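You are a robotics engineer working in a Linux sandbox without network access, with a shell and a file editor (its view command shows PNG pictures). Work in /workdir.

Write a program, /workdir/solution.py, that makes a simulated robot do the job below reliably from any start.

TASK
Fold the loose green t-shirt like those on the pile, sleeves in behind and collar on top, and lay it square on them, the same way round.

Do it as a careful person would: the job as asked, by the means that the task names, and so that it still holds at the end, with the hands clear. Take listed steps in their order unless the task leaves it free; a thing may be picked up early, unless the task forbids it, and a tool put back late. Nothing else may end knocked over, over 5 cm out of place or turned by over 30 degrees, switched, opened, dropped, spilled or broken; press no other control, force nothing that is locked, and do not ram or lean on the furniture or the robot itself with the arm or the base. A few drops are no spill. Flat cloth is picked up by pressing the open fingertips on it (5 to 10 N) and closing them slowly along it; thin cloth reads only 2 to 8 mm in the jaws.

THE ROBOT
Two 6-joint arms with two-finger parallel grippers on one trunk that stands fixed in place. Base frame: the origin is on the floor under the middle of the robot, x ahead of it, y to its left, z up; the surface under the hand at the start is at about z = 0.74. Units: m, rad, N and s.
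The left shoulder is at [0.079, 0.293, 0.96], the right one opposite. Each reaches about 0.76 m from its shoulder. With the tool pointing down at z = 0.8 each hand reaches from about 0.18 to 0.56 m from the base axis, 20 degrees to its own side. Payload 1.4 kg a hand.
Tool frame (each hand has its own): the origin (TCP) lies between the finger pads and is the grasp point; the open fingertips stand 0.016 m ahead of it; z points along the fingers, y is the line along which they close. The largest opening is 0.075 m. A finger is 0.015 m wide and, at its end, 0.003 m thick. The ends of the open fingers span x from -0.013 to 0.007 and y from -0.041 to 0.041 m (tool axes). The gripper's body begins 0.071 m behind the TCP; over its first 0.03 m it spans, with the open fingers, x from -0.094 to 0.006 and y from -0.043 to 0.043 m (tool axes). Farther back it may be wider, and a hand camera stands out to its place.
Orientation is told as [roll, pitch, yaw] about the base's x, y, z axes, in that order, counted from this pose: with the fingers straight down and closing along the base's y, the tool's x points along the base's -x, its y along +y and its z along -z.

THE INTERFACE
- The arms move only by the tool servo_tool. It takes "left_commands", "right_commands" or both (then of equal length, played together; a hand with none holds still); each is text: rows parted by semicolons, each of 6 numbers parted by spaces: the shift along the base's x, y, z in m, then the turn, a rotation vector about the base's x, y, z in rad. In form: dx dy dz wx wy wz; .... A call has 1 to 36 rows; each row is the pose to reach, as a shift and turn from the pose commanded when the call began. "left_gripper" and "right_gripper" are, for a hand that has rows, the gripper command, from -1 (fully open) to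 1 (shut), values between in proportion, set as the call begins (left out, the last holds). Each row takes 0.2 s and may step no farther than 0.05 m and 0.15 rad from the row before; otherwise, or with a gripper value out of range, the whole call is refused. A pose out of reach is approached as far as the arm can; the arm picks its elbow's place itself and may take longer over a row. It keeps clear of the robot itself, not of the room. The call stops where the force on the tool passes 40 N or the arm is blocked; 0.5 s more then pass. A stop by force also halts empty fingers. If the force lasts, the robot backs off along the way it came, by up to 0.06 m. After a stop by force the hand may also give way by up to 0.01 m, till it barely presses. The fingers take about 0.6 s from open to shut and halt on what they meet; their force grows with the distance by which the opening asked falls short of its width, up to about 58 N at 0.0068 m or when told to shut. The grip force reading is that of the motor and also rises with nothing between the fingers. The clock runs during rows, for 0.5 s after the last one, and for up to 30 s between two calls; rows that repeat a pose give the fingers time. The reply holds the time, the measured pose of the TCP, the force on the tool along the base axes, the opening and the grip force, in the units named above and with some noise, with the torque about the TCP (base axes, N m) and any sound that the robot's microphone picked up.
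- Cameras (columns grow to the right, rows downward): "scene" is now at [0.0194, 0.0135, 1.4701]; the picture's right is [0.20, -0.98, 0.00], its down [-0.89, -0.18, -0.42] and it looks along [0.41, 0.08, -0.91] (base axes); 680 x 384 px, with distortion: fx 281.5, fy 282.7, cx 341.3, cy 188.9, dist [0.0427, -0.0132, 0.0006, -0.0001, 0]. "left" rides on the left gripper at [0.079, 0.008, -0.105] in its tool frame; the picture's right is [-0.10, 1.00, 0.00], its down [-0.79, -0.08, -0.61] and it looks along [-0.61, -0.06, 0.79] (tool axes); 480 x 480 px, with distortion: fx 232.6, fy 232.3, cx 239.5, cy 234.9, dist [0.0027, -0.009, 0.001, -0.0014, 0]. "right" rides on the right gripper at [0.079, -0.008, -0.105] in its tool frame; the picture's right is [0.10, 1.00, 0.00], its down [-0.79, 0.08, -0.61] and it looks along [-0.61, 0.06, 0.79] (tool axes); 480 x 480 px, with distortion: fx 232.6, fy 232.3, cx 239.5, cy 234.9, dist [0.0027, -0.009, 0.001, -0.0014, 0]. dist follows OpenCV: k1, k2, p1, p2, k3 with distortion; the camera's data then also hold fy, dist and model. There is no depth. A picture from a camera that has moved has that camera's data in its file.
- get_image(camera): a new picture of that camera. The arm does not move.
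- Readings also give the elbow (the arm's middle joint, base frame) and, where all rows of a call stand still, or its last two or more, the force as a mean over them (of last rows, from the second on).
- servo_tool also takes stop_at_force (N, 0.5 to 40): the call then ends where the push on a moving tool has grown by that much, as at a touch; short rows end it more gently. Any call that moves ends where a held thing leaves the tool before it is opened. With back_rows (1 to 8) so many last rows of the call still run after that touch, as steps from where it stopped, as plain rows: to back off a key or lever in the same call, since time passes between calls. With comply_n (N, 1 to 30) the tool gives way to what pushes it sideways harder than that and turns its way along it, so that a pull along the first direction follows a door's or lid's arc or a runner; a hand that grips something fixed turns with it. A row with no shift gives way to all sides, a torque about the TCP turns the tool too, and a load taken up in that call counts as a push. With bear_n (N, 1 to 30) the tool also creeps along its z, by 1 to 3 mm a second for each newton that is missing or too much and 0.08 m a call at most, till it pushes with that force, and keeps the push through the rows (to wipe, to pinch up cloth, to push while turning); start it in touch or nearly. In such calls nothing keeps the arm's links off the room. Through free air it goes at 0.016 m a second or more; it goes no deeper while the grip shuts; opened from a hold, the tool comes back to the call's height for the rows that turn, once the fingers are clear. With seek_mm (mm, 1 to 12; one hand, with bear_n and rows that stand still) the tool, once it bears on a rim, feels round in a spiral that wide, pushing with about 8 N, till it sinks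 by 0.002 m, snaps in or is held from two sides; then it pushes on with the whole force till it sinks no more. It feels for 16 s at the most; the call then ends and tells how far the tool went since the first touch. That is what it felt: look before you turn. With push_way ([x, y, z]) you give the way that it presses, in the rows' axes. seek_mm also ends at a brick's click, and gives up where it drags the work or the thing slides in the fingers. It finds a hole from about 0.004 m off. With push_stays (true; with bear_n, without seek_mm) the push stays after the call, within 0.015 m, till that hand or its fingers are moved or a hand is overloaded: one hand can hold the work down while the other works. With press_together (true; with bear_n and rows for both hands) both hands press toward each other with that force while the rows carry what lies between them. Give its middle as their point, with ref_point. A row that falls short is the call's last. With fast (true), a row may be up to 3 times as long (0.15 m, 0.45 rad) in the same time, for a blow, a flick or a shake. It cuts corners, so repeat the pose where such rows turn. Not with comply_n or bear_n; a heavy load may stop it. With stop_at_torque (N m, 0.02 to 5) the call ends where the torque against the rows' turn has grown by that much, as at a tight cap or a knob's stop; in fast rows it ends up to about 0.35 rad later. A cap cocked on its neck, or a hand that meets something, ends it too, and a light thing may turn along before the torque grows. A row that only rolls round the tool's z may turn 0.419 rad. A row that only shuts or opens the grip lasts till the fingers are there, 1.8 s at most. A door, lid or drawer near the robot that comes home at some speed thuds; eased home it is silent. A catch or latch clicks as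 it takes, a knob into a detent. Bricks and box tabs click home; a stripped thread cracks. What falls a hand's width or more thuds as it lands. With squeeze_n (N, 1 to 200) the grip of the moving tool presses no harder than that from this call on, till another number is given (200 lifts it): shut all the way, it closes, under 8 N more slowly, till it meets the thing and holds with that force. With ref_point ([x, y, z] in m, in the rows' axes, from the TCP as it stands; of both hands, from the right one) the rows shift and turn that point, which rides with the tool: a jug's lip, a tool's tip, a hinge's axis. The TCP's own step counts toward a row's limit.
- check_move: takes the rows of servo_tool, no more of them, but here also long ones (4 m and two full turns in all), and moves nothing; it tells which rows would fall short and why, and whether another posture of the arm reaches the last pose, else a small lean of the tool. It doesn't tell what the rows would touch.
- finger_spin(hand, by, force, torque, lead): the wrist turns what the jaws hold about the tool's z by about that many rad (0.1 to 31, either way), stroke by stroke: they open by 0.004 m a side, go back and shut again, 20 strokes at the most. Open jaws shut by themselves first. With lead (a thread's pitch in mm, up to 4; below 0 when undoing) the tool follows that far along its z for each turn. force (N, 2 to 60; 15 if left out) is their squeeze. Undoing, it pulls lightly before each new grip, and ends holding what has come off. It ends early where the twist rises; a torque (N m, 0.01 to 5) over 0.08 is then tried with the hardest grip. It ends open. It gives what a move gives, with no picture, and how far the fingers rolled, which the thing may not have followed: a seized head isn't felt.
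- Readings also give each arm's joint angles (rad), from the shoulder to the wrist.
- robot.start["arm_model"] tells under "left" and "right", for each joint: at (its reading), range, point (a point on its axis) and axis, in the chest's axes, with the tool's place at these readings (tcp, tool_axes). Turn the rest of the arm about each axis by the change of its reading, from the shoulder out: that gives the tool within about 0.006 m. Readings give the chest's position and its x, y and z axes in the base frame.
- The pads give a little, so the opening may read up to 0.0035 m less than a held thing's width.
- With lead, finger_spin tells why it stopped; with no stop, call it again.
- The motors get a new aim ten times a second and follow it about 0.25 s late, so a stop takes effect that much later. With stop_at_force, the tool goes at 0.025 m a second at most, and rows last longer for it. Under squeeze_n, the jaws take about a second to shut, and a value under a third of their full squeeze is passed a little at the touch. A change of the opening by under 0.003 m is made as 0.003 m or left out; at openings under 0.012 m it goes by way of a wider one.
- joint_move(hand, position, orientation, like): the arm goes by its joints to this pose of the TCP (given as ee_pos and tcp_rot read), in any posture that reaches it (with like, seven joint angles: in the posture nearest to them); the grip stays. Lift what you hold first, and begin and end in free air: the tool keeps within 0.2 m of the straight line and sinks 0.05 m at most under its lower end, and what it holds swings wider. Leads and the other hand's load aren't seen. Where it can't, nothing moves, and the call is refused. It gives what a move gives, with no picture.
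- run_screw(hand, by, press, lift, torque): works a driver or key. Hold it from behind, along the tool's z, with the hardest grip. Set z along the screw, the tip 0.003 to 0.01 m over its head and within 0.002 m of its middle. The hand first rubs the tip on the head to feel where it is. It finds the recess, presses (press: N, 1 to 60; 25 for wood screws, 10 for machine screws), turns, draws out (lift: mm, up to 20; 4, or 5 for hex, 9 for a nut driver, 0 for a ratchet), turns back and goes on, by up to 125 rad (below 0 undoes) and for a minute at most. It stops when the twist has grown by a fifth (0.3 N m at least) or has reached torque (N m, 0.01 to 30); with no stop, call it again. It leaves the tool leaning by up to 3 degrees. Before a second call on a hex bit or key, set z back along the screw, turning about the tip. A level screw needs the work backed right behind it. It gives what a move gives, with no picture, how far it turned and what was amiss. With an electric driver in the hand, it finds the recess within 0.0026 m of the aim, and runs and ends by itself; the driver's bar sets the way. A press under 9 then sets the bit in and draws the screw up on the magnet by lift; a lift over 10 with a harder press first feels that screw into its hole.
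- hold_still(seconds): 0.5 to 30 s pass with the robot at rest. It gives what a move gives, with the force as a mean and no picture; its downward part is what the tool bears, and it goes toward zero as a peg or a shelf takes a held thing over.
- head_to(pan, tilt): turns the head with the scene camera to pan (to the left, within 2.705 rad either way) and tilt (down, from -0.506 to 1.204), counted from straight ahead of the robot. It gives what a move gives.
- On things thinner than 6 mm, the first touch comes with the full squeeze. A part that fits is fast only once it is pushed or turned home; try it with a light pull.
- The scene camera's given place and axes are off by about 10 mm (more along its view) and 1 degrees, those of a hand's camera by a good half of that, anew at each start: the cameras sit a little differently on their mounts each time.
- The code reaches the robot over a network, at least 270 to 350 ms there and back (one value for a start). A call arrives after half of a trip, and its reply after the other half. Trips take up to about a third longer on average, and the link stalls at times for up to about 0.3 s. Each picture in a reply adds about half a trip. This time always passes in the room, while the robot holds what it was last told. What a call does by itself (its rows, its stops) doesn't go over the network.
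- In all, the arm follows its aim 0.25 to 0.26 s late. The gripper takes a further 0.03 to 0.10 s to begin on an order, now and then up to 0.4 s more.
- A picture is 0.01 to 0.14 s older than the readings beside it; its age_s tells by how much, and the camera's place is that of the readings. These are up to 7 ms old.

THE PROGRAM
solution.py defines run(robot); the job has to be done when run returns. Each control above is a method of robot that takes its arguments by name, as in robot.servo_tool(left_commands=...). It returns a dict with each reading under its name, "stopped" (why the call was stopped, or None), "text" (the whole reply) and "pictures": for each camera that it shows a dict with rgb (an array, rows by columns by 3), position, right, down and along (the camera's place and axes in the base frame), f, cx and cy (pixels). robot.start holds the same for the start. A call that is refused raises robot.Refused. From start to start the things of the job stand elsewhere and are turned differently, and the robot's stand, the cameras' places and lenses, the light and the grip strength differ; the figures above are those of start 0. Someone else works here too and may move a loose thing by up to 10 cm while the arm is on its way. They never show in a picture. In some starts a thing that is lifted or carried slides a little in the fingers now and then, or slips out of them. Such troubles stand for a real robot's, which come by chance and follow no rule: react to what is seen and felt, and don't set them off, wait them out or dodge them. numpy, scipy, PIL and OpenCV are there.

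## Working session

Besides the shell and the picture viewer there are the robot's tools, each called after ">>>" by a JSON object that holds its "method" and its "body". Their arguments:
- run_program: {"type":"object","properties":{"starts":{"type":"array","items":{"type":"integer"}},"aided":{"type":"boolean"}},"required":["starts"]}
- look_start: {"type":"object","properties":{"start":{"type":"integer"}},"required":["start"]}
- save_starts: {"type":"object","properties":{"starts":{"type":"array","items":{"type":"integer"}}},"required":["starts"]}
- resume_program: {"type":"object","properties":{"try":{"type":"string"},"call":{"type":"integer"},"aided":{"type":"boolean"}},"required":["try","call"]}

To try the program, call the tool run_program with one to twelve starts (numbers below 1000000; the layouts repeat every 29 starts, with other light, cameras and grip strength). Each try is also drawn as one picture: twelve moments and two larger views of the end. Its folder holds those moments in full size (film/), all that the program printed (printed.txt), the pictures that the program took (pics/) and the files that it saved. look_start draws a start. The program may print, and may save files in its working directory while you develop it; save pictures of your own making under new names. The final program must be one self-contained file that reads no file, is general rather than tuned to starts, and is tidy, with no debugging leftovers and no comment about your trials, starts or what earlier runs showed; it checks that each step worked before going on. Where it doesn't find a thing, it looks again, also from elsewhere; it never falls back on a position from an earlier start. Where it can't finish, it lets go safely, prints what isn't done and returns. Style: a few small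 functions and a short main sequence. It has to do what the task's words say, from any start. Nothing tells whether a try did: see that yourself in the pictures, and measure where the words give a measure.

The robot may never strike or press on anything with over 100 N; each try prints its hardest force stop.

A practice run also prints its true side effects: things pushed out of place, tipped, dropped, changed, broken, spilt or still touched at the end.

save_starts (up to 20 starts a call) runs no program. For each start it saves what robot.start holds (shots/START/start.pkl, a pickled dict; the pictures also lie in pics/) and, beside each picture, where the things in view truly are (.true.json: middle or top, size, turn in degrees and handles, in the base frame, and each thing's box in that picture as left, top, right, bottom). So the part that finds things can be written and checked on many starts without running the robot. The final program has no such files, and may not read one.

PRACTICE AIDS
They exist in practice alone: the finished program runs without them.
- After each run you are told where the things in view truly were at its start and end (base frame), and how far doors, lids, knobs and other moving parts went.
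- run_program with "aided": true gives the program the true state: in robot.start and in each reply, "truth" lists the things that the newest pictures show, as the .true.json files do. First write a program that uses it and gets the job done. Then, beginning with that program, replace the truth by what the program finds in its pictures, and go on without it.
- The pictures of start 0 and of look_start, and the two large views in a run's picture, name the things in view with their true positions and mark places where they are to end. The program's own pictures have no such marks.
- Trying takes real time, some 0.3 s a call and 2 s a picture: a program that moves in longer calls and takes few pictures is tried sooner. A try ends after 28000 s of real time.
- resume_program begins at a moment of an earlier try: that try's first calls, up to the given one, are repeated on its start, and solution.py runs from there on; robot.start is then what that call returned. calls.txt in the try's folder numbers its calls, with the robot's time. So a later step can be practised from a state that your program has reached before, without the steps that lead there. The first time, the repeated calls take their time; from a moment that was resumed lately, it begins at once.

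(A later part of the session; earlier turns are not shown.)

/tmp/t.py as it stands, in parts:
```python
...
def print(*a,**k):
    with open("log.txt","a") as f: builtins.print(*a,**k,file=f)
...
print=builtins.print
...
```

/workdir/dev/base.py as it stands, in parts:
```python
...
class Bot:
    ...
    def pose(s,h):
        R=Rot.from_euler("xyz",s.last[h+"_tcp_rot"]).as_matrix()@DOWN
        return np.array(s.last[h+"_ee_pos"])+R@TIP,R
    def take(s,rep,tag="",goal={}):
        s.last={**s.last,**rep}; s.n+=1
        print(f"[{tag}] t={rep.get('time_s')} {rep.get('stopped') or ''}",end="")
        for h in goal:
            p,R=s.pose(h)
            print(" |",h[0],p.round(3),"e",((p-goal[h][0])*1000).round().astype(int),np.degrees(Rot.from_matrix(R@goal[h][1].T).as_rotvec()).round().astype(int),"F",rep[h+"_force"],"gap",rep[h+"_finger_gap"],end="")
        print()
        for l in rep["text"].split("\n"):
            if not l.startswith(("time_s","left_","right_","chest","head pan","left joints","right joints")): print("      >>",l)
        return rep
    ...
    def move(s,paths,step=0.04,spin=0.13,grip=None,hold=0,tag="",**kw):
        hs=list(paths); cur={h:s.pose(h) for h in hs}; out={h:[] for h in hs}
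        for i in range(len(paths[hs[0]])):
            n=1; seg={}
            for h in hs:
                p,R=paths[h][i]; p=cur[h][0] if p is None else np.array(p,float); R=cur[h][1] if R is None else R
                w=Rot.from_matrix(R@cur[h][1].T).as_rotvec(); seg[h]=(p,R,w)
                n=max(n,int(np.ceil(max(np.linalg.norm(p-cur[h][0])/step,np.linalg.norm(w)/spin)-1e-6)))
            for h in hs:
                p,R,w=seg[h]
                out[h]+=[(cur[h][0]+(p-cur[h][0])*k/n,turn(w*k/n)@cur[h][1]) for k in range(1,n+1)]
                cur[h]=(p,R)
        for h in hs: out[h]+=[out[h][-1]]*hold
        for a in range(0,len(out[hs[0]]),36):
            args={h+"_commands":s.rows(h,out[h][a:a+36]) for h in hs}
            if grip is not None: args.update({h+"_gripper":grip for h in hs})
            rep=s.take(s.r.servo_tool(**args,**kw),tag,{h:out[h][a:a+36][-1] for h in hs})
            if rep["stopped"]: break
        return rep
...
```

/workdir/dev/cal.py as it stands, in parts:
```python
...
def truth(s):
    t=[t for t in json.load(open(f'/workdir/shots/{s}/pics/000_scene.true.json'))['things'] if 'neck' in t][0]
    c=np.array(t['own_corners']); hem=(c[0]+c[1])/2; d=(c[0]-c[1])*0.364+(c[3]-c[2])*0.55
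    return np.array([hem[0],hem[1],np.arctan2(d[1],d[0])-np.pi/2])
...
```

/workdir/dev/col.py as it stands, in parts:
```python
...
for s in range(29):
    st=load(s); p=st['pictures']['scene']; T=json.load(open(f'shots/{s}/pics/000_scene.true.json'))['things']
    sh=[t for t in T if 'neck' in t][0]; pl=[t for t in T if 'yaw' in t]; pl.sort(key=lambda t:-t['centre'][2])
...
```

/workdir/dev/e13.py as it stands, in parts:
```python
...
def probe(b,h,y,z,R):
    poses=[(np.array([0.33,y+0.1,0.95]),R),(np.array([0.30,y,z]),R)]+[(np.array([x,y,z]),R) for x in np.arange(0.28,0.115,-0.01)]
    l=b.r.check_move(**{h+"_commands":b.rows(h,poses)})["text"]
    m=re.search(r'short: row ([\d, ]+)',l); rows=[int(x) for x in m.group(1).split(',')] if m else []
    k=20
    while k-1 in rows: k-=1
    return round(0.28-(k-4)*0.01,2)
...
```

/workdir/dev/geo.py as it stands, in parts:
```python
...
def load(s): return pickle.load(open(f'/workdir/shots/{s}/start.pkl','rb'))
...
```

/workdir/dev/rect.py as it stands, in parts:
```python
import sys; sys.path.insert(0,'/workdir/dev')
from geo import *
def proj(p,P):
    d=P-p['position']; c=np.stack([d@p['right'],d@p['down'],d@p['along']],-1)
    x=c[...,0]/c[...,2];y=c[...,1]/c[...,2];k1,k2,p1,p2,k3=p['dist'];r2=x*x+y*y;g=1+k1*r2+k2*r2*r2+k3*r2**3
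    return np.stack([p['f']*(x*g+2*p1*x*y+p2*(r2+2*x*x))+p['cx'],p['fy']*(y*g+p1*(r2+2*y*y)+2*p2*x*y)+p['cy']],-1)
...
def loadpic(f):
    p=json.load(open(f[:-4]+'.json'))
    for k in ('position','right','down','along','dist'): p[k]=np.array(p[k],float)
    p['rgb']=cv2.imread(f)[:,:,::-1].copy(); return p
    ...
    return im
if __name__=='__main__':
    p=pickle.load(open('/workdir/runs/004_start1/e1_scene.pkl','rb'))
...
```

```bash
cd /workdir; cat > dev/core.py <<'EOF'
"""Fold the loose t-shirt, sleeves behind and collar on top, and lay it square on the pile.

A pose on the table is (x, y, heading); the heading points from hem to collar. In a pose's own
axes, u runs toward the collar and v to the left. Hand positions are those of the fingertips.
"""
import cv2
import numpy as np
from scipy.optimize import least_squares
from scipy.spatial import cKDTree
from scipy.spatial.transform import Rotation

HANDS = ("left", "right")
SIDE = {"left": 1, "right": -1}
UP = np.array([0.0, 0.0, 1.0])
DOWN = np.diag([-1.0, 1.0, -1.0])       # tool axes with the fingers straight down
TIP = np.array([0.0, 0.0, 0.016])       # fingertips in the tool frame
TABLE, PILE_TOP = 0.74, 0.781
PLATE = (0.17, 0.44, 0.90)              # front, half width and top of the robot's plate, with a margin
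LOWEST = {"left": 0.768, "right": 0.805}  # for the hand's body and camera; the right one passes the pile

# Half outlines of the shirt, (u from the hem, v), and the outline of the pile as the head sees it.
COLLAR = [(0.4885, 0.068), (0.4995, 0.058), (0.4885, 0.035), (0.4835, 0)]
OPEN = [(0, 0), (0, 0.182), (0.2945, 0.182), (0.281, 0.219), (0.381, 0.281), (0.4505, 0.166)] + COLLAR
TUCKED = [(0, 0), (0, 0.1), (0.473, 0.1075)] + COLLAR
STACK = [(-0.129, 0), (-0.111, 0.102), (0, 0.105), (0.078, 0.109), (0.119, 0.079), (0.116, -0.03),
         (0.107, -0.097), (0.083, -0.117), (-0.02, -0.116), (-0.101, -0.106), (-0.121, -0.073)]
WAIST = 0.247                           # the cross fold, from the hem: the origin of the shirt's pose
PACKET = (0.244, 0.215)                 # length and width of a folded shirt
PINCH = 0.064                           # opening of the fingers for a pinch
RIDGE = PINCH / 2                       # cloth that stands between the fingers after it
HALF_GRIP = 0.082                       # the hands carry the packet this far from its middle


class Trouble(Exception):
    """A step did not work."""


# ---------------------------------------------------------------- geometry

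def turn(vector):
    return cv2.Rodrigues(np.asarray(vector, float))[0]


def turn_between(a, b):
    return Rotation.from_matrix(b @ a.T).as_rotvec()


def tool(yaw, lean=0.0):
    """Tool axes: fingers down, then leaning forward about their closing line, then yawed."""
    return turn([0, 0, yaw]) @ turn([0, -lean, 0]) @ DOWN


def spot(pose, u, v, z):
    c, s = np.cos(pose[2]), np.sin(pose[2])
    return np.stack(np.broadcast_arrays(pose[0] + c * u - s * v, pose[1] + s * u + c * v, z), -1)


def own_axes(pose, points):
    c, s = np.cos(pose[2]), np.sin(pose[2])
    return (points[:, :2] - pose[:2]) @ np.array([[c, -s], [s, c]])


def shoulder(hand):
    return np.array([0.06, 0.3 * SIDE[hand], 0.96])


def room(hand, tip, rot, gap):
    """Margins of a hand's pose to the arm's limits, the robot's plate and the table."""
    wrist = tip - rot @ [0.044, 0, 0.1824] - shoulder(hand)
    out = wrist * [1, 1, 0] / np.hypot(*wrist[:2])
    dip = np.arctan2(rot[2, 2], rot[:, 2] @ out)
    x, z = wrist @ out - 0.02 - 0.074 * np.cos(dip), wrist[2] - 0.074 * np.sin(dip)
    span = np.hypot(x, z)
    forearm = np.arctan2(z, x) - np.arccos(np.clip((span ** 2 - 0.0062) / (0.504 * span), -1, 1))
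    axis = np.sin(dip) * out - np.cos(dip) * UP
    spin = np.arctan2(axis @ rot[:, 1], axis @ rot[:, 0])
    parts = [(0, s * gap / 2, 0) for s in (1, -1)] + [(0, s * (gap / 2 + 0.036), -0.085) for s in (1, -1)]
    parts += [(-0.094, s * 0.043, -0.087) for s in (1, -1)] + [(0.079, s * 0.01, -0.121) for s in (1, -1)]
    parts = tip + np.array(parts) @ rot.T
    plate = (np.stack([parts[:, 0], abs(parts[:, 1]), parts[:, 2]], 1) - PLATE).max(1)
    return np.r_[0.509 - span, 0.1 * (1.47 - abs(forearm - dip - 0.243)), 0.1 * (1.97 - abs(spin)),
                 plate, parts[2:, 2] - LOWEST[hand]]


def feasible(hand, tip, rot, gap, level):
    """The orientation nearest to rot that the arm can take; with level, both fingertips stay equally high."""
    if room(hand, tip, rot, gap).min() >= 0:
        return rot
    axes = np.array([rot[:, 1], UP, np.cross(rot[:, 1], UP)])
    cost = np.array([1, 2, 12 if level else 1.5]) * 0.006

    def residual(w):
        return np.r_[cost * w, np.minimum(room(hand, tip, turn(w @ axes) @ rot, gap), 0)]
    return turn(least_squares(residual, np.zeros(3), method="lm", xtol=1e-3, ftol=1e-3).x @ axes) @ rot


def between(a, b, step, spin):
    """Poses (position, axes) from just after a up to b, at most step and spin apart."""
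    w = turn_between(a[1], b[1])
    n = int(max(np.linalg.norm(b[0] - a[0]) / step, np.linalg.norm(w) / spin) - 1e-6) + 1
    return n, lambda k: (a[0] + (b[0] - a[0]) * k, turn(w * k) @ a[1])


def subdivide(path, step, spin):
    """Fill in a path, a list of {hand: (position, axes)}; its first entry is left out."""
    out = []
    for a, b in zip(path, path[1:]):
        legs = {hand: between(a[hand], b[hand], step, spin) for hand in b}
        n = max(count for count, _ in legs.values())
        out += [{hand: at(k / n) for hand, (_, at) in legs.items()} for k in range(1, n + 1)]
    return out


# ---------------------------------------------------------------- arms

class Arms:
    def __init__(self, robot):
        self.robot, self.state = robot, dict(robot.start)
        self.gap = {hand: 0.075 for hand in HANDS}

    def pose(self, hand):
        rot = Rotation.from_euler("xyz", self.state[hand + "_tcp_rot"]).as_matrix() @ DOWN
        return self.state[hand + "_ee_pos"] + rot @ TIP, rot

    def here(self, hands=HANDS, rise=0.0):
        return {hand: (self.pose(hand)[0] + rise * UP, self.pose(hand)[1]) for hand in hands}

    def play(self, rows, gap=None, **options):
        """One call. A gap of -1 shuts the fingers hard."""
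        for hand in rows[0]:
            tip, rot = self.pose(hand)
            steps = [np.r_[p - r @ TIP - (tip - rot @ TIP), turn_between(rot, r)] for p, r in (row[hand] for row in rows)]
            options[hand + "_commands"] = ";".join(" ".join(f"{x:.5f}" for x in step) for step in steps)
            if gap is not None:
                options[hand + "_gripper"] = float(np.clip(1 - (gap + 0.002) / 0.03825, -1, 1))
                self.gap[hand] = max(gap, 0)
        reply = self.robot.servo_tool(**options)
        self.state.update(reply)
        if reply["stopped"]:
            raise Trouble(f"a move was stopped ({reply['stopped']})")
        if any(np.linalg.norm(self.pose(hand)[0] - tip) > 0.04 for hand, (tip, _) in rows[-1].items()):
            raise Trouble("a hand could not reach its place")

    def move(self, path, step=0.046, gap=None, hold=0, level=False, **options):
        """Follow a path, tilting each hand as far as its reach and the surroundings call for."""
        start = [self.here(path[0])]
        width = {hand: self.gap[hand] if gap is None else gap for hand in path[0]}
        rows = [{hand: (tip, feasible(hand, tip, rot, max(width[hand], 0.015), level)) for hand, (tip, rot) in row.items()}
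                for row in subdivide(start + path, step, 0.13)]
        rows = subdivide(start + rows + rows[-1:] * hold, 0.047, 0.145)
        for k in range(0, len(rows), 36):
            self.play(rows[k:k + 36], gap, **options)

    def press(self, hands, force):
        """Go down from just above the cloth till the fingertips bear on it."""
        for rows in (6, 2, 2):
            self.play([self.here(hands)] * rows, bear_n=force, push_way=[0, 0, -1])
            if all(self.state[hand + "_force"][2] > 0.6 * force for hand in hands):
                return

    def withdraw(self, wide=False):
        """Lift the hands and take them out of the head's view of the shirt, or with wide of the pile too."""
        rest = {"left": (np.array([0.27, 0.55, 0.92]), tool(0.8)), "right": (np.array([0.28, -0.33, 0.9]), tool(0.5))}
        if wide:
            rest["right"] = np.array([0.25, -0.62, 0.95]), tool(-0.8)
        lifted = {}
        for hand, (tip, rot) in self.here().items():
            toward = (shoulder(hand) - tip) * [0.03, 0.03, 0]
            lifted[hand] = tip + toward + UP * np.clip(0.87 - tip[2], 0, 0.07), rot
        self.move([lifted, rest])


# ---------------------------------------------------------------- vision

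class Shape:
    """A closed outline that runs from its near end up the left side, seen at height z."""

    def __init__(self, corners, z):
        corners = np.array(corners, float)
        points, normals = [], []
        for a, b in zip(corners, np.roll(corners, -1, 0)):
            length = np.linalg.norm(b - a)
            for k in np.arange(0.001, length, 0.002):
                points.append(a + (b - a) * k / length)
                normals.append(np.array([a[1] - b[1], b[0] - a[0]]) / length)
        self.z, self.corners, self.points, self.normals = z, corners, np.array(points), np.array(normals)
        self.tree = cKDTree(self.points)

    def at(self, pose, every=1):
        return spot(pose, *self.points[::every].T, self.z)[..., :2]

    def outside(self, pose, points):
        """How far each point lies outside of the outline (below 0: inside)."""
        own = own_axes(pose, points)
        distance, i = self.tree.query(own)
        across = ((own - self.points[i]) * self.normals[i]).sum(1)
        return np.where(distance < 0.004, across, np.sign(across) * distance)

    def search(self, points, guess, span, swing):
        """The pose within span and swing of the guess that puts most of the outline on the points."""
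        corner = guess[:2] - 0.75
        grid = np.ones((300, 300), np.uint8)
        grid[tuple(np.clip((points[:, :2] - corner) / 0.005, 0, 299).astype(int).T)] = 0
        near = np.exp(-(cv2.distanceTransform(grid, cv2.DIST_L2, 3) / 2) ** 2)
        shifts = np.arange(-span, span + 0.001, 0.01)
        cells = np.round(shifts / 0.005).astype(int)
        found = []
        for angle in np.arange(-swing, swing + 0.001, 0.04):
            i, j = ((self.at(guess + [0, 0, angle], 10) - corner) / 0.005).astype(int).T
            score = near[i + cells[:, None, None], j + cells[None, :, None]].mean(2)
            a, b = np.unravel_index(score.argmax(), score.shape)
            found.append((score[a, b], shifts[a], shifts[b], angle))
        return guess + max(found)[1:]

    def fit(self, points, guess, span=0.12, swing=0.4):
        """The best pose, and the share of the outline that was seen there."""
        pose = self.search(points, np.asarray(guess, float), span, swing)
        close = points[abs(self.outside(pose, points)) < 0.025]
        if len(close) < 20:
            return pose, 0.0
        pose = least_squares(lambda p: self.outside(p, close), pose, loss="cauchy", f_scale=0.004, max_nfev=15).x
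        return pose, np.mean(cKDTree(close[:, :2]).query(self.at(pose))[0] < 0.01)


def shirt_shape(left, right, z):
    return Shape([(u - WAIST, v) for u, v in left + [(u, -v) for u, v in right[-2:0:-1]]], z)


FLAT = shirt_shape(OPEN, OPEN, 0.743)
HALF_DONE = shirt_shape(TUCKED, OPEN, 0.744)
STRIP = shirt_shape(TUCKED, TUCKED, 0.747)
PILE = Shape(STACK, 0.76)


def green_edges(picture):
    """Viewing rays, in the camera's axes, of the outer edges of all green cloth in a picture."""
    rgb = cv2.GaussianBlur(picture["rgb"].astype(np.float32), (0, 0), 0.6)
    light = rgb.sum(2)
    rgb = cv2.resize(rgb / np.median(rgb[light > np.percentile(light, 75)], 0) + 0.02, None, fx=3, fy=3)
    green = (rgb[..., 0] < 0.83 * rgb[..., 1]) & (rgb[..., 2] < 0.95 * rgb[..., 1])
    green = cv2.morphologyEx(green.astype(np.uint8), cv2.MORPH_OPEN, np.ones((5, 5), np.uint8))
    contours = cv2.findContours(green, cv2.RETR_EXTERNAL, cv2.CHAIN_APPROX_NONE)[0]
    pixels = [c[::4] for c in contours if cv2.contourArea(c) > 2000]
    if not pixels:
        return np.zeros((0, 3))
    lens = np.array([[picture["f"], 0, picture["cx"]], [0, picture["fy"], picture["cy"]], [0, 0, 1]])
    rays = cv2.undistortPoints((np.vstack(pixels) - 1) / 3, lens, np.array(picture["dist"], float))[:, 0]
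    return np.c_[rays, np.ones(len(rays))]


class Eye:
    """The head's camera."""
    VIEWS = ((0.0, 1.1), (0.5, 1.15), (-0.7, 1.15), (-0.2, 0.85))

    def __init__(self, robot):
        self.robot, self.mount = robot, np.zeros(6)

    def look(self, view=None):
        if view:
            self.robot.head_to(pan=view[0], tilt=view[1])
        picture = self.robot.get_image(camera="scene")["pictures"]["scene"]
        self.view = picture, green_edges(picture)
        return self.view

    def edges(self, z, view=None, mount=None):
        """Where the edges in a view (else the last) lie, taken to be at height z."""
        picture, rays = view or self.view
        mount = self.mount if mount is None else mount
        axes = np.array([picture["right"], picture["down"], picture["along"]]).T
        origin, rays = picture["position"] + axes @ mount[:3], rays @ (axes @ turn(mount[3:])).T
        return origin + rays * (z - origin[2]) / np.minimum(rays[:, 2:], -0.01)

    def survey(self):
        """Find the flat shirt and the pile, and learn how the camera sits on its mount:
        the shirt has to come out in one and the same place from every turn of the head."""
        views = [self.look(view) for view in self.VIEWS[::-1]]
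        points = self.edges(FLAT.z)
        if not len(points):
            raise Trouble("no green shirt is in view")
        shirt, seen = FLAT.fit(points, np.r_[np.median(points[:, :2], 0), 0], 0.3, 1.5)
        views = [(p, rays[abs(FLAT.outside(shirt, self.edges(FLAT.z, (p, rays)))) < 0.05][::2]) for p, rays in views]

        def residual(x):
            edges = np.vstack([self.edges(FLAT.z, view, x[3:9]) for view in views])
            return np.r_[FLAT.outside(x, edges) - x[9], 0.01 * x[3:9]]
        x = np.r_[shirt, np.zeros(7)]
        for scale in (0.005, 0.001):
            x = least_squares(residual, x, loss="cauchy", f_scale=scale, max_nfev=12).x
        self.mount = x[3:9]
        shirt = self.find(FLAT, x[:3])
        points = self.edges(PILE.z)
        rest = points[(FLAT.outside(shirt, points) > 0.03) & (np.hypot(*points[:, :2].T) < 1)]
        if not len(rest):
            raise Trouble("no pile is in view")
        return shirt, self.find(PILE, np.r_[np.median(rest[:, :2], 0), 0], swing=1.2, fresh=False)

    def find(self, shape, guess, swing=0.4, fresh=True):
        """The pose of a shape near the guess; if too little of it shows, look again from elsewhere."""
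        for k, view in enumerate((None,) + self.VIEWS[::-1]):
            if fresh or k:
                self.look(view)
            pose, seen = shape.fit(self.edges(shape.z), guess, swing=swing)
            if seen > 0.55:
                return pose
        raise Trouble("the pile is not in view" if shape is PILE else "the shirt does not lie as it should")

    def moved(self, shape, pose):
        """Whether a shape, which the arms may partly hide, now lies elsewhere."""
        self.look()
        now, seen = shape.fit(self.edges(shape.z), pose, swing=0.3)
        return seen > 0.35 and np.linalg.norm(shape.at(now) - shape.at(pose), axis=1).max() > 0.018


# ---------------------------------------------------------------- steps

def hover(arms, eye, shape, pose, hands_at, gap):
    """Bring the hands over their places on the cloth; returns the pose that the cloth has then."""
    for _ in range(3):
        above = [{hand: (np.r_[tip[:2], z], rot) for hand, (tip, rot) in hands_at(pose).items()} for z in (0.83, 0.775)]
        arms.move(above, gap=gap, level=gap > 0)
        if not eye.moved(shape, pose):
            return pose
        arms.withdraw()
        pose = eye.find(shape, pose)
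    raise Trouble("the shirt does not stay in its place")


def slide(arms, eye, shape, pose, goal, places):
    """Turn and shift the shirt on the table under two fingertips; places: (u, v, tool yaw) of each hand."""
    def hands_at(pose, heights=dict.fromkeys(HANDS, TABLE + 0.01)):
        return {hand: (spot(pose, u, v, heights[hand]), tool(pose[2] + yaw)) for hand, (u, v, yaw) in places.items()}
    pose = hover(arms, eye, shape, pose, hands_at, 0.0)
    arms.move([hands_at(pose)])
    arms.press(HANDS, 4)
    heights = {hand: arms.pose(hand)[0][2] for hand in HANDS}
    path = [hands_at(pose + k * (goal - pose), heights) for k in np.linspace(0, 1, 13)[1:]]
    arms.move(path, step=0.03, hold=2, bear_n=4, push_way=[0, 0, -1])


def pinch(arms, grips, thickness):
    """Gather the cloth under each hand into a ridge, till every layer is between the fingers."""
    for attempt in range(3):
        if attempt:
            arms.move([{hand: (tip + 0.02 * UP, rot) for hand, (tip, rot) in grips.items()}], gap=0.074, level=True)
        arms.move([{hand: (tip + 0.006 * UP, rot) for hand, (tip, rot) in grips.items()}], level=True)
        arms.press(grips, 8)
        arms.play([arms.here(grips)], -1, bear_n=8, push_way=[0, 0, -1])
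        grips = {hand: grip for hand, grip in grips.items() if arms.state[hand + "_finger_gap"] < thickness}
        if not grips:
            return
    if any(arms.state[hand + "_finger_gap"] < thickness / 2 for hand in grips):
        raise Trouble("the fingers could not pinch the cloth")


def fold_side(arms, eye, shape, pose, side, end):
    """Lift the shirt by a fold line till that side hangs, and lay it down again so that the side goes under.
    The hands end by this much inward of where they pinched."""
    def hands_at(pose, inward=0.0, z=0.0):
        return {hand: (spot(pose, u - WAIST, side * (v - inward), TABLE + 0.003 + z), tool(pose[2]))
                for hand, (u, v) in (("left", (0.435, 0.1075)), ("right", (0.03, 0.105)))}
    pose = hover(arms, eye, shape, pose, hands_at, PINCH)
    pinch(arms, hands_at(pose), 0.0034)
    top, shift = 0.208 - RIDGE, end - RIDGE
    lift = [(RIDGE, 0.025), (0.08 + shift / 2, 0.11), (0.18 + shift, top)]
    lay = [(0.165 + shift, top - 0.035), (0.085 + shift, 0.08), (end + 0.025, 0.03), (end, 0.012)]
    arms.move([hands_at(pose, *point) for point in lift], step=0.03, hold=1)
    arms.move([hands_at(pose, *point) for point in lay], step=0.02)
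    arms.play([arms.here()], 0.025)
    arms.withdraw()


def carrying(pose, u, z):
    """The hands on the cross fold of a packet: the left one leans away to leave room for the right one."""
    return {hand: (spot(pose, u, SIDE[hand] * HALF_GRIP, z), tool(pose[2] - np.pi / 2, lean))
            for hand, lean in (("left", 0.6), ("right", -0.15))}


def landing(pile):
    """The path that lays the hanging packet on the pile, from the far edge toward the near one.
    Where the left arm cannot reach the far edge, the packet comes down turned and is drawn round a bend."""
    end, low, hang = RIDGE - PACKET[0] / 2, PILE_TOP + 0.022, PILE_TOP + 0.25 - RIDGE
    descent = [(0.11, hang + 0.03), (0.11, hang), (0.095, hang - 0.025), (0.0, PILE_TOP + 0.11), (-0.07, PILE_TOP + 0.045)]

    def overreach(row):
        offset = row["left"][0] - shoulder("left")
        return np.hypot(np.hypot(*offset[:2]) - 0.02, offset[2]) - 0.755

    def bent(angle):
        pivot = spot(pile, end, HALF_GRIP + 0.13, 0)
        return np.r_[spot(np.r_[pivot[:2], pile[2] + angle], -end, -HALF_GRIP - 0.13, 0)[:2], pile[2] + angle]
    last = carrying(pile, end, low)
    toward = (shoulder("left") - last["left"][0]) * [1, 1, 0]
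    pile = pile + toward / np.linalg.norm(toward) * max(overreach(last), 0)
    for bend in np.arange(0, 0.9, 0.04):
        path = [carrying(bent(bend), u, z) for u, z in descent]
        if max(map(overreach, path)) < 0:
            break
    return path + [carrying(bent(angle), end, low + 0.02 * angle) for angle in np.linspace(bend, 0, 1 + int(bend / 0.1 + 0.9))]


def fold_onto_pile(arms, eye, pose, pile):
    """Pick the strip up by its waist, so that it hangs doubled, and lay it on the pile; returns the pile's pose."""
    def hands_at(pose, z=TABLE + 0.005):
        return carrying(pose, 0, z)
    pose = hover(arms, eye, STRIP, pose, hands_at, PINCH)
    pinch(arms, hands_at(pose), 0.0052)
    arms.move([hands_at(pose, 1.04)], step=0.035)
    for _ in range(3):
        path = landing(pile)
        arms.move(path[:1], step=0.035, hold=2)
        if not eye.moved(PILE, pile):
            break
        pile = eye.find(PILE, pile, fresh=False)
    arms.move(path[1:], step=0.02, hold=2)
    arms.play([arms.here()], 0.025)
    return pile


def pat(arms, pile):
    """Press the folds of the packet flat with the right hand's open fingertips."""
    places = [(u, v, -np.pi / 2) for v, way in ((0.08, -1), (-0.08, 1)) for u in way * np.array([-0.055, 0.055])]
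    places = places[:2] + [(-0.098, 0.055, 0), (-0.098, -0.055, 0)] + places[2:] + [(0.03, 0, -np.pi / 2)]
    path = [{"right": (spot(pile, u, v, PILE_TOP + z), tool(pile[2] + yaw))}
            for u, v, yaw in places for z in (0.055, 0.007, 0.007, 0.055)]
    arms.move(path, gap=0.06)


def fold_and_stack(arms, eye):
    arms.withdraw(wide=True)
    shirt, pile = eye.survey()

    # With the collar to the left, each arm has one end of a side's fold line in reach.
    goal = np.array([0.47, np.clip(PILE.at(pile)[:, 1].max() + 0.33, 0.14, 0.18), 1.52])
    slide(arms, eye, FLAT, shirt, goal, {"left": (0.11, 0.225, 0), "right": (-0.21, -0.15, 0)})
    arms.withdraw()
    shirt = eye.find(FLAT, goal)
    fold_side(arms, eye, FLAT, shirt, 1, -0.03)
    shirt = eye.find(HALF_DONE, shirt)
    fold_side(arms, eye, HALF_DONE, shirt, -1, 0.01)
    shirt = eye.find(STRIP, shirt)

    # With the collar ahead again, the arms stand side by side for the cross fold.
    goal = np.array([0.46, 0.01, 0.2])
    slide(arms, eye, STRIP, shirt, goal, {"left": (0.13, 0.05, -1.0), "right": (-0.13, -0.05, -1.0)})
    arms.withdraw(wide=True)
    shirt, pile = eye.find(STRIP, goal), eye.find(PILE, pile, fresh=False)
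    pile = fold_onto_pile(arms, eye, shirt, pile)
    arms.withdraw(wide=True)
    eye.look()
    pat(arms, pile)
    arms.withdraw(wide=True)
    eye.look()


def run(robot):
    arms, eye = Arms(robot), Eye(robot)
    try:
        fold_and_stack(arms, eye)
    except (Trouble, robot.Refused) as trouble:
        print(f"The shirt is not folded on the pile: {trouble}.")
EOF
cat > dev/vt.py <<'EOF'
import sys,glob,json,time; sys.path.insert(0,'/workdir/dev')
from core import *
from rect import loadpic
def truth(s):
    T=json.load(open(f'/workdir/shots/{s%29}/pics/000_scene.true.json'))['things']
    t=[t for t in T if 'neck' in t][0]; c=np.array(t['own_corners']); hem=(c[0]+c[1])/2; d=(c[0]-c[1])*0.364+(c[3]-c[2])*0.55
    a=np.arctan2(d[1],d[0])-np.pi/2; q=np.array([hem[0]+WAIST*np.cos(a),hem[1]+WAIST*np.sin(a),a])
    t=max([t for t in T if 'yaw' in t],key=lambda t:t['centre'][2])
    return q,np.array([*t['centre'][:2],np.radians(t['yaw']+90)])
class Fake:
    def __init__(s,fs): s.fs=list(fs)
    def head_to(s,**k): pass
    def get_image(s,camera):
        if s.fs: s.p=loadpic(s.fs.pop(0))
        return {"pictures":{"scene":s.p}}
if __name__=='__main__':
  for s in (0,4,6,9,11,12,13,14,18,19,21,26):
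    e=Eye(Fake([f'/workdir/runs/015_start{s}/pics/00{k}_scene.png' for k in (9,7,3,5)])); t=time.time()
    sh,pl=e.survey(); t=time.time()-t; q,qp=truth(s); f=lambda d:(d*[1000,1000,57.3]).round(1)
    t1=time.time(); r=PILE.fit(e.edges(PILE.z),pl); r2=FLAT.fit(e.edges(FLAT.z),sh)
    print(s,f(sh-q),f(pl-qp),round(r[1],2),round(r2[1],2),round(t,2),round(time.time()-t1,2))
EOF
python3 dev/vt.py
```

```text
0 [0.9 1.  0. ] [0.6 1.3 0.9] 0.75 1.0 0.68 0.03
4 [ 0.8  1.2 -0. ] [1.  0.5 0.3] 1.0 1.0 0.58 0.02
6 [-1.4  1.9  0. ] [-0.5  1.9 -0.1] 1.0 1.0 0.48 0.02
9 [-2.2  0.9 -0. ] [-2.   1.7  0.5] 1.0 1.0 0.74 0.04
11 [ 0.8 -1.1  0. ] [2.  0.1 0.5] 1.0 1.0 0.66 0.04
12 [-1.7 -0.5 -0. ] [-1.3  0.1  1.3] 0.95 1.0 0.67 0.04
13 [ 1.7  1.  -0. ] [ 3.1  1.  -0.2] 0.86 1.0 0.65 0.02
14 [ 0.5 -1.7  0. ] [ 0.4 -1.1 -0.1] 1.0 1.0 0.69 0.04
18 [-0.   1.8  0. ] [-0.3  2.3  0.4] 0.85 1.0 0.75 0.02
19 [-2.  -1.5 -0. ] [-1.8  1.3  0.7] 1.0 1.0 0.67 0.02
21 [-1.5 -0.7 -0.1] [-0.4  0.7 -0.3] 1.0 1.0 0.67 0.04
26 [-0.  1. -0.] [ 0.9  2.2 -0.3] 0.98 0.96 0.66 0.03
```

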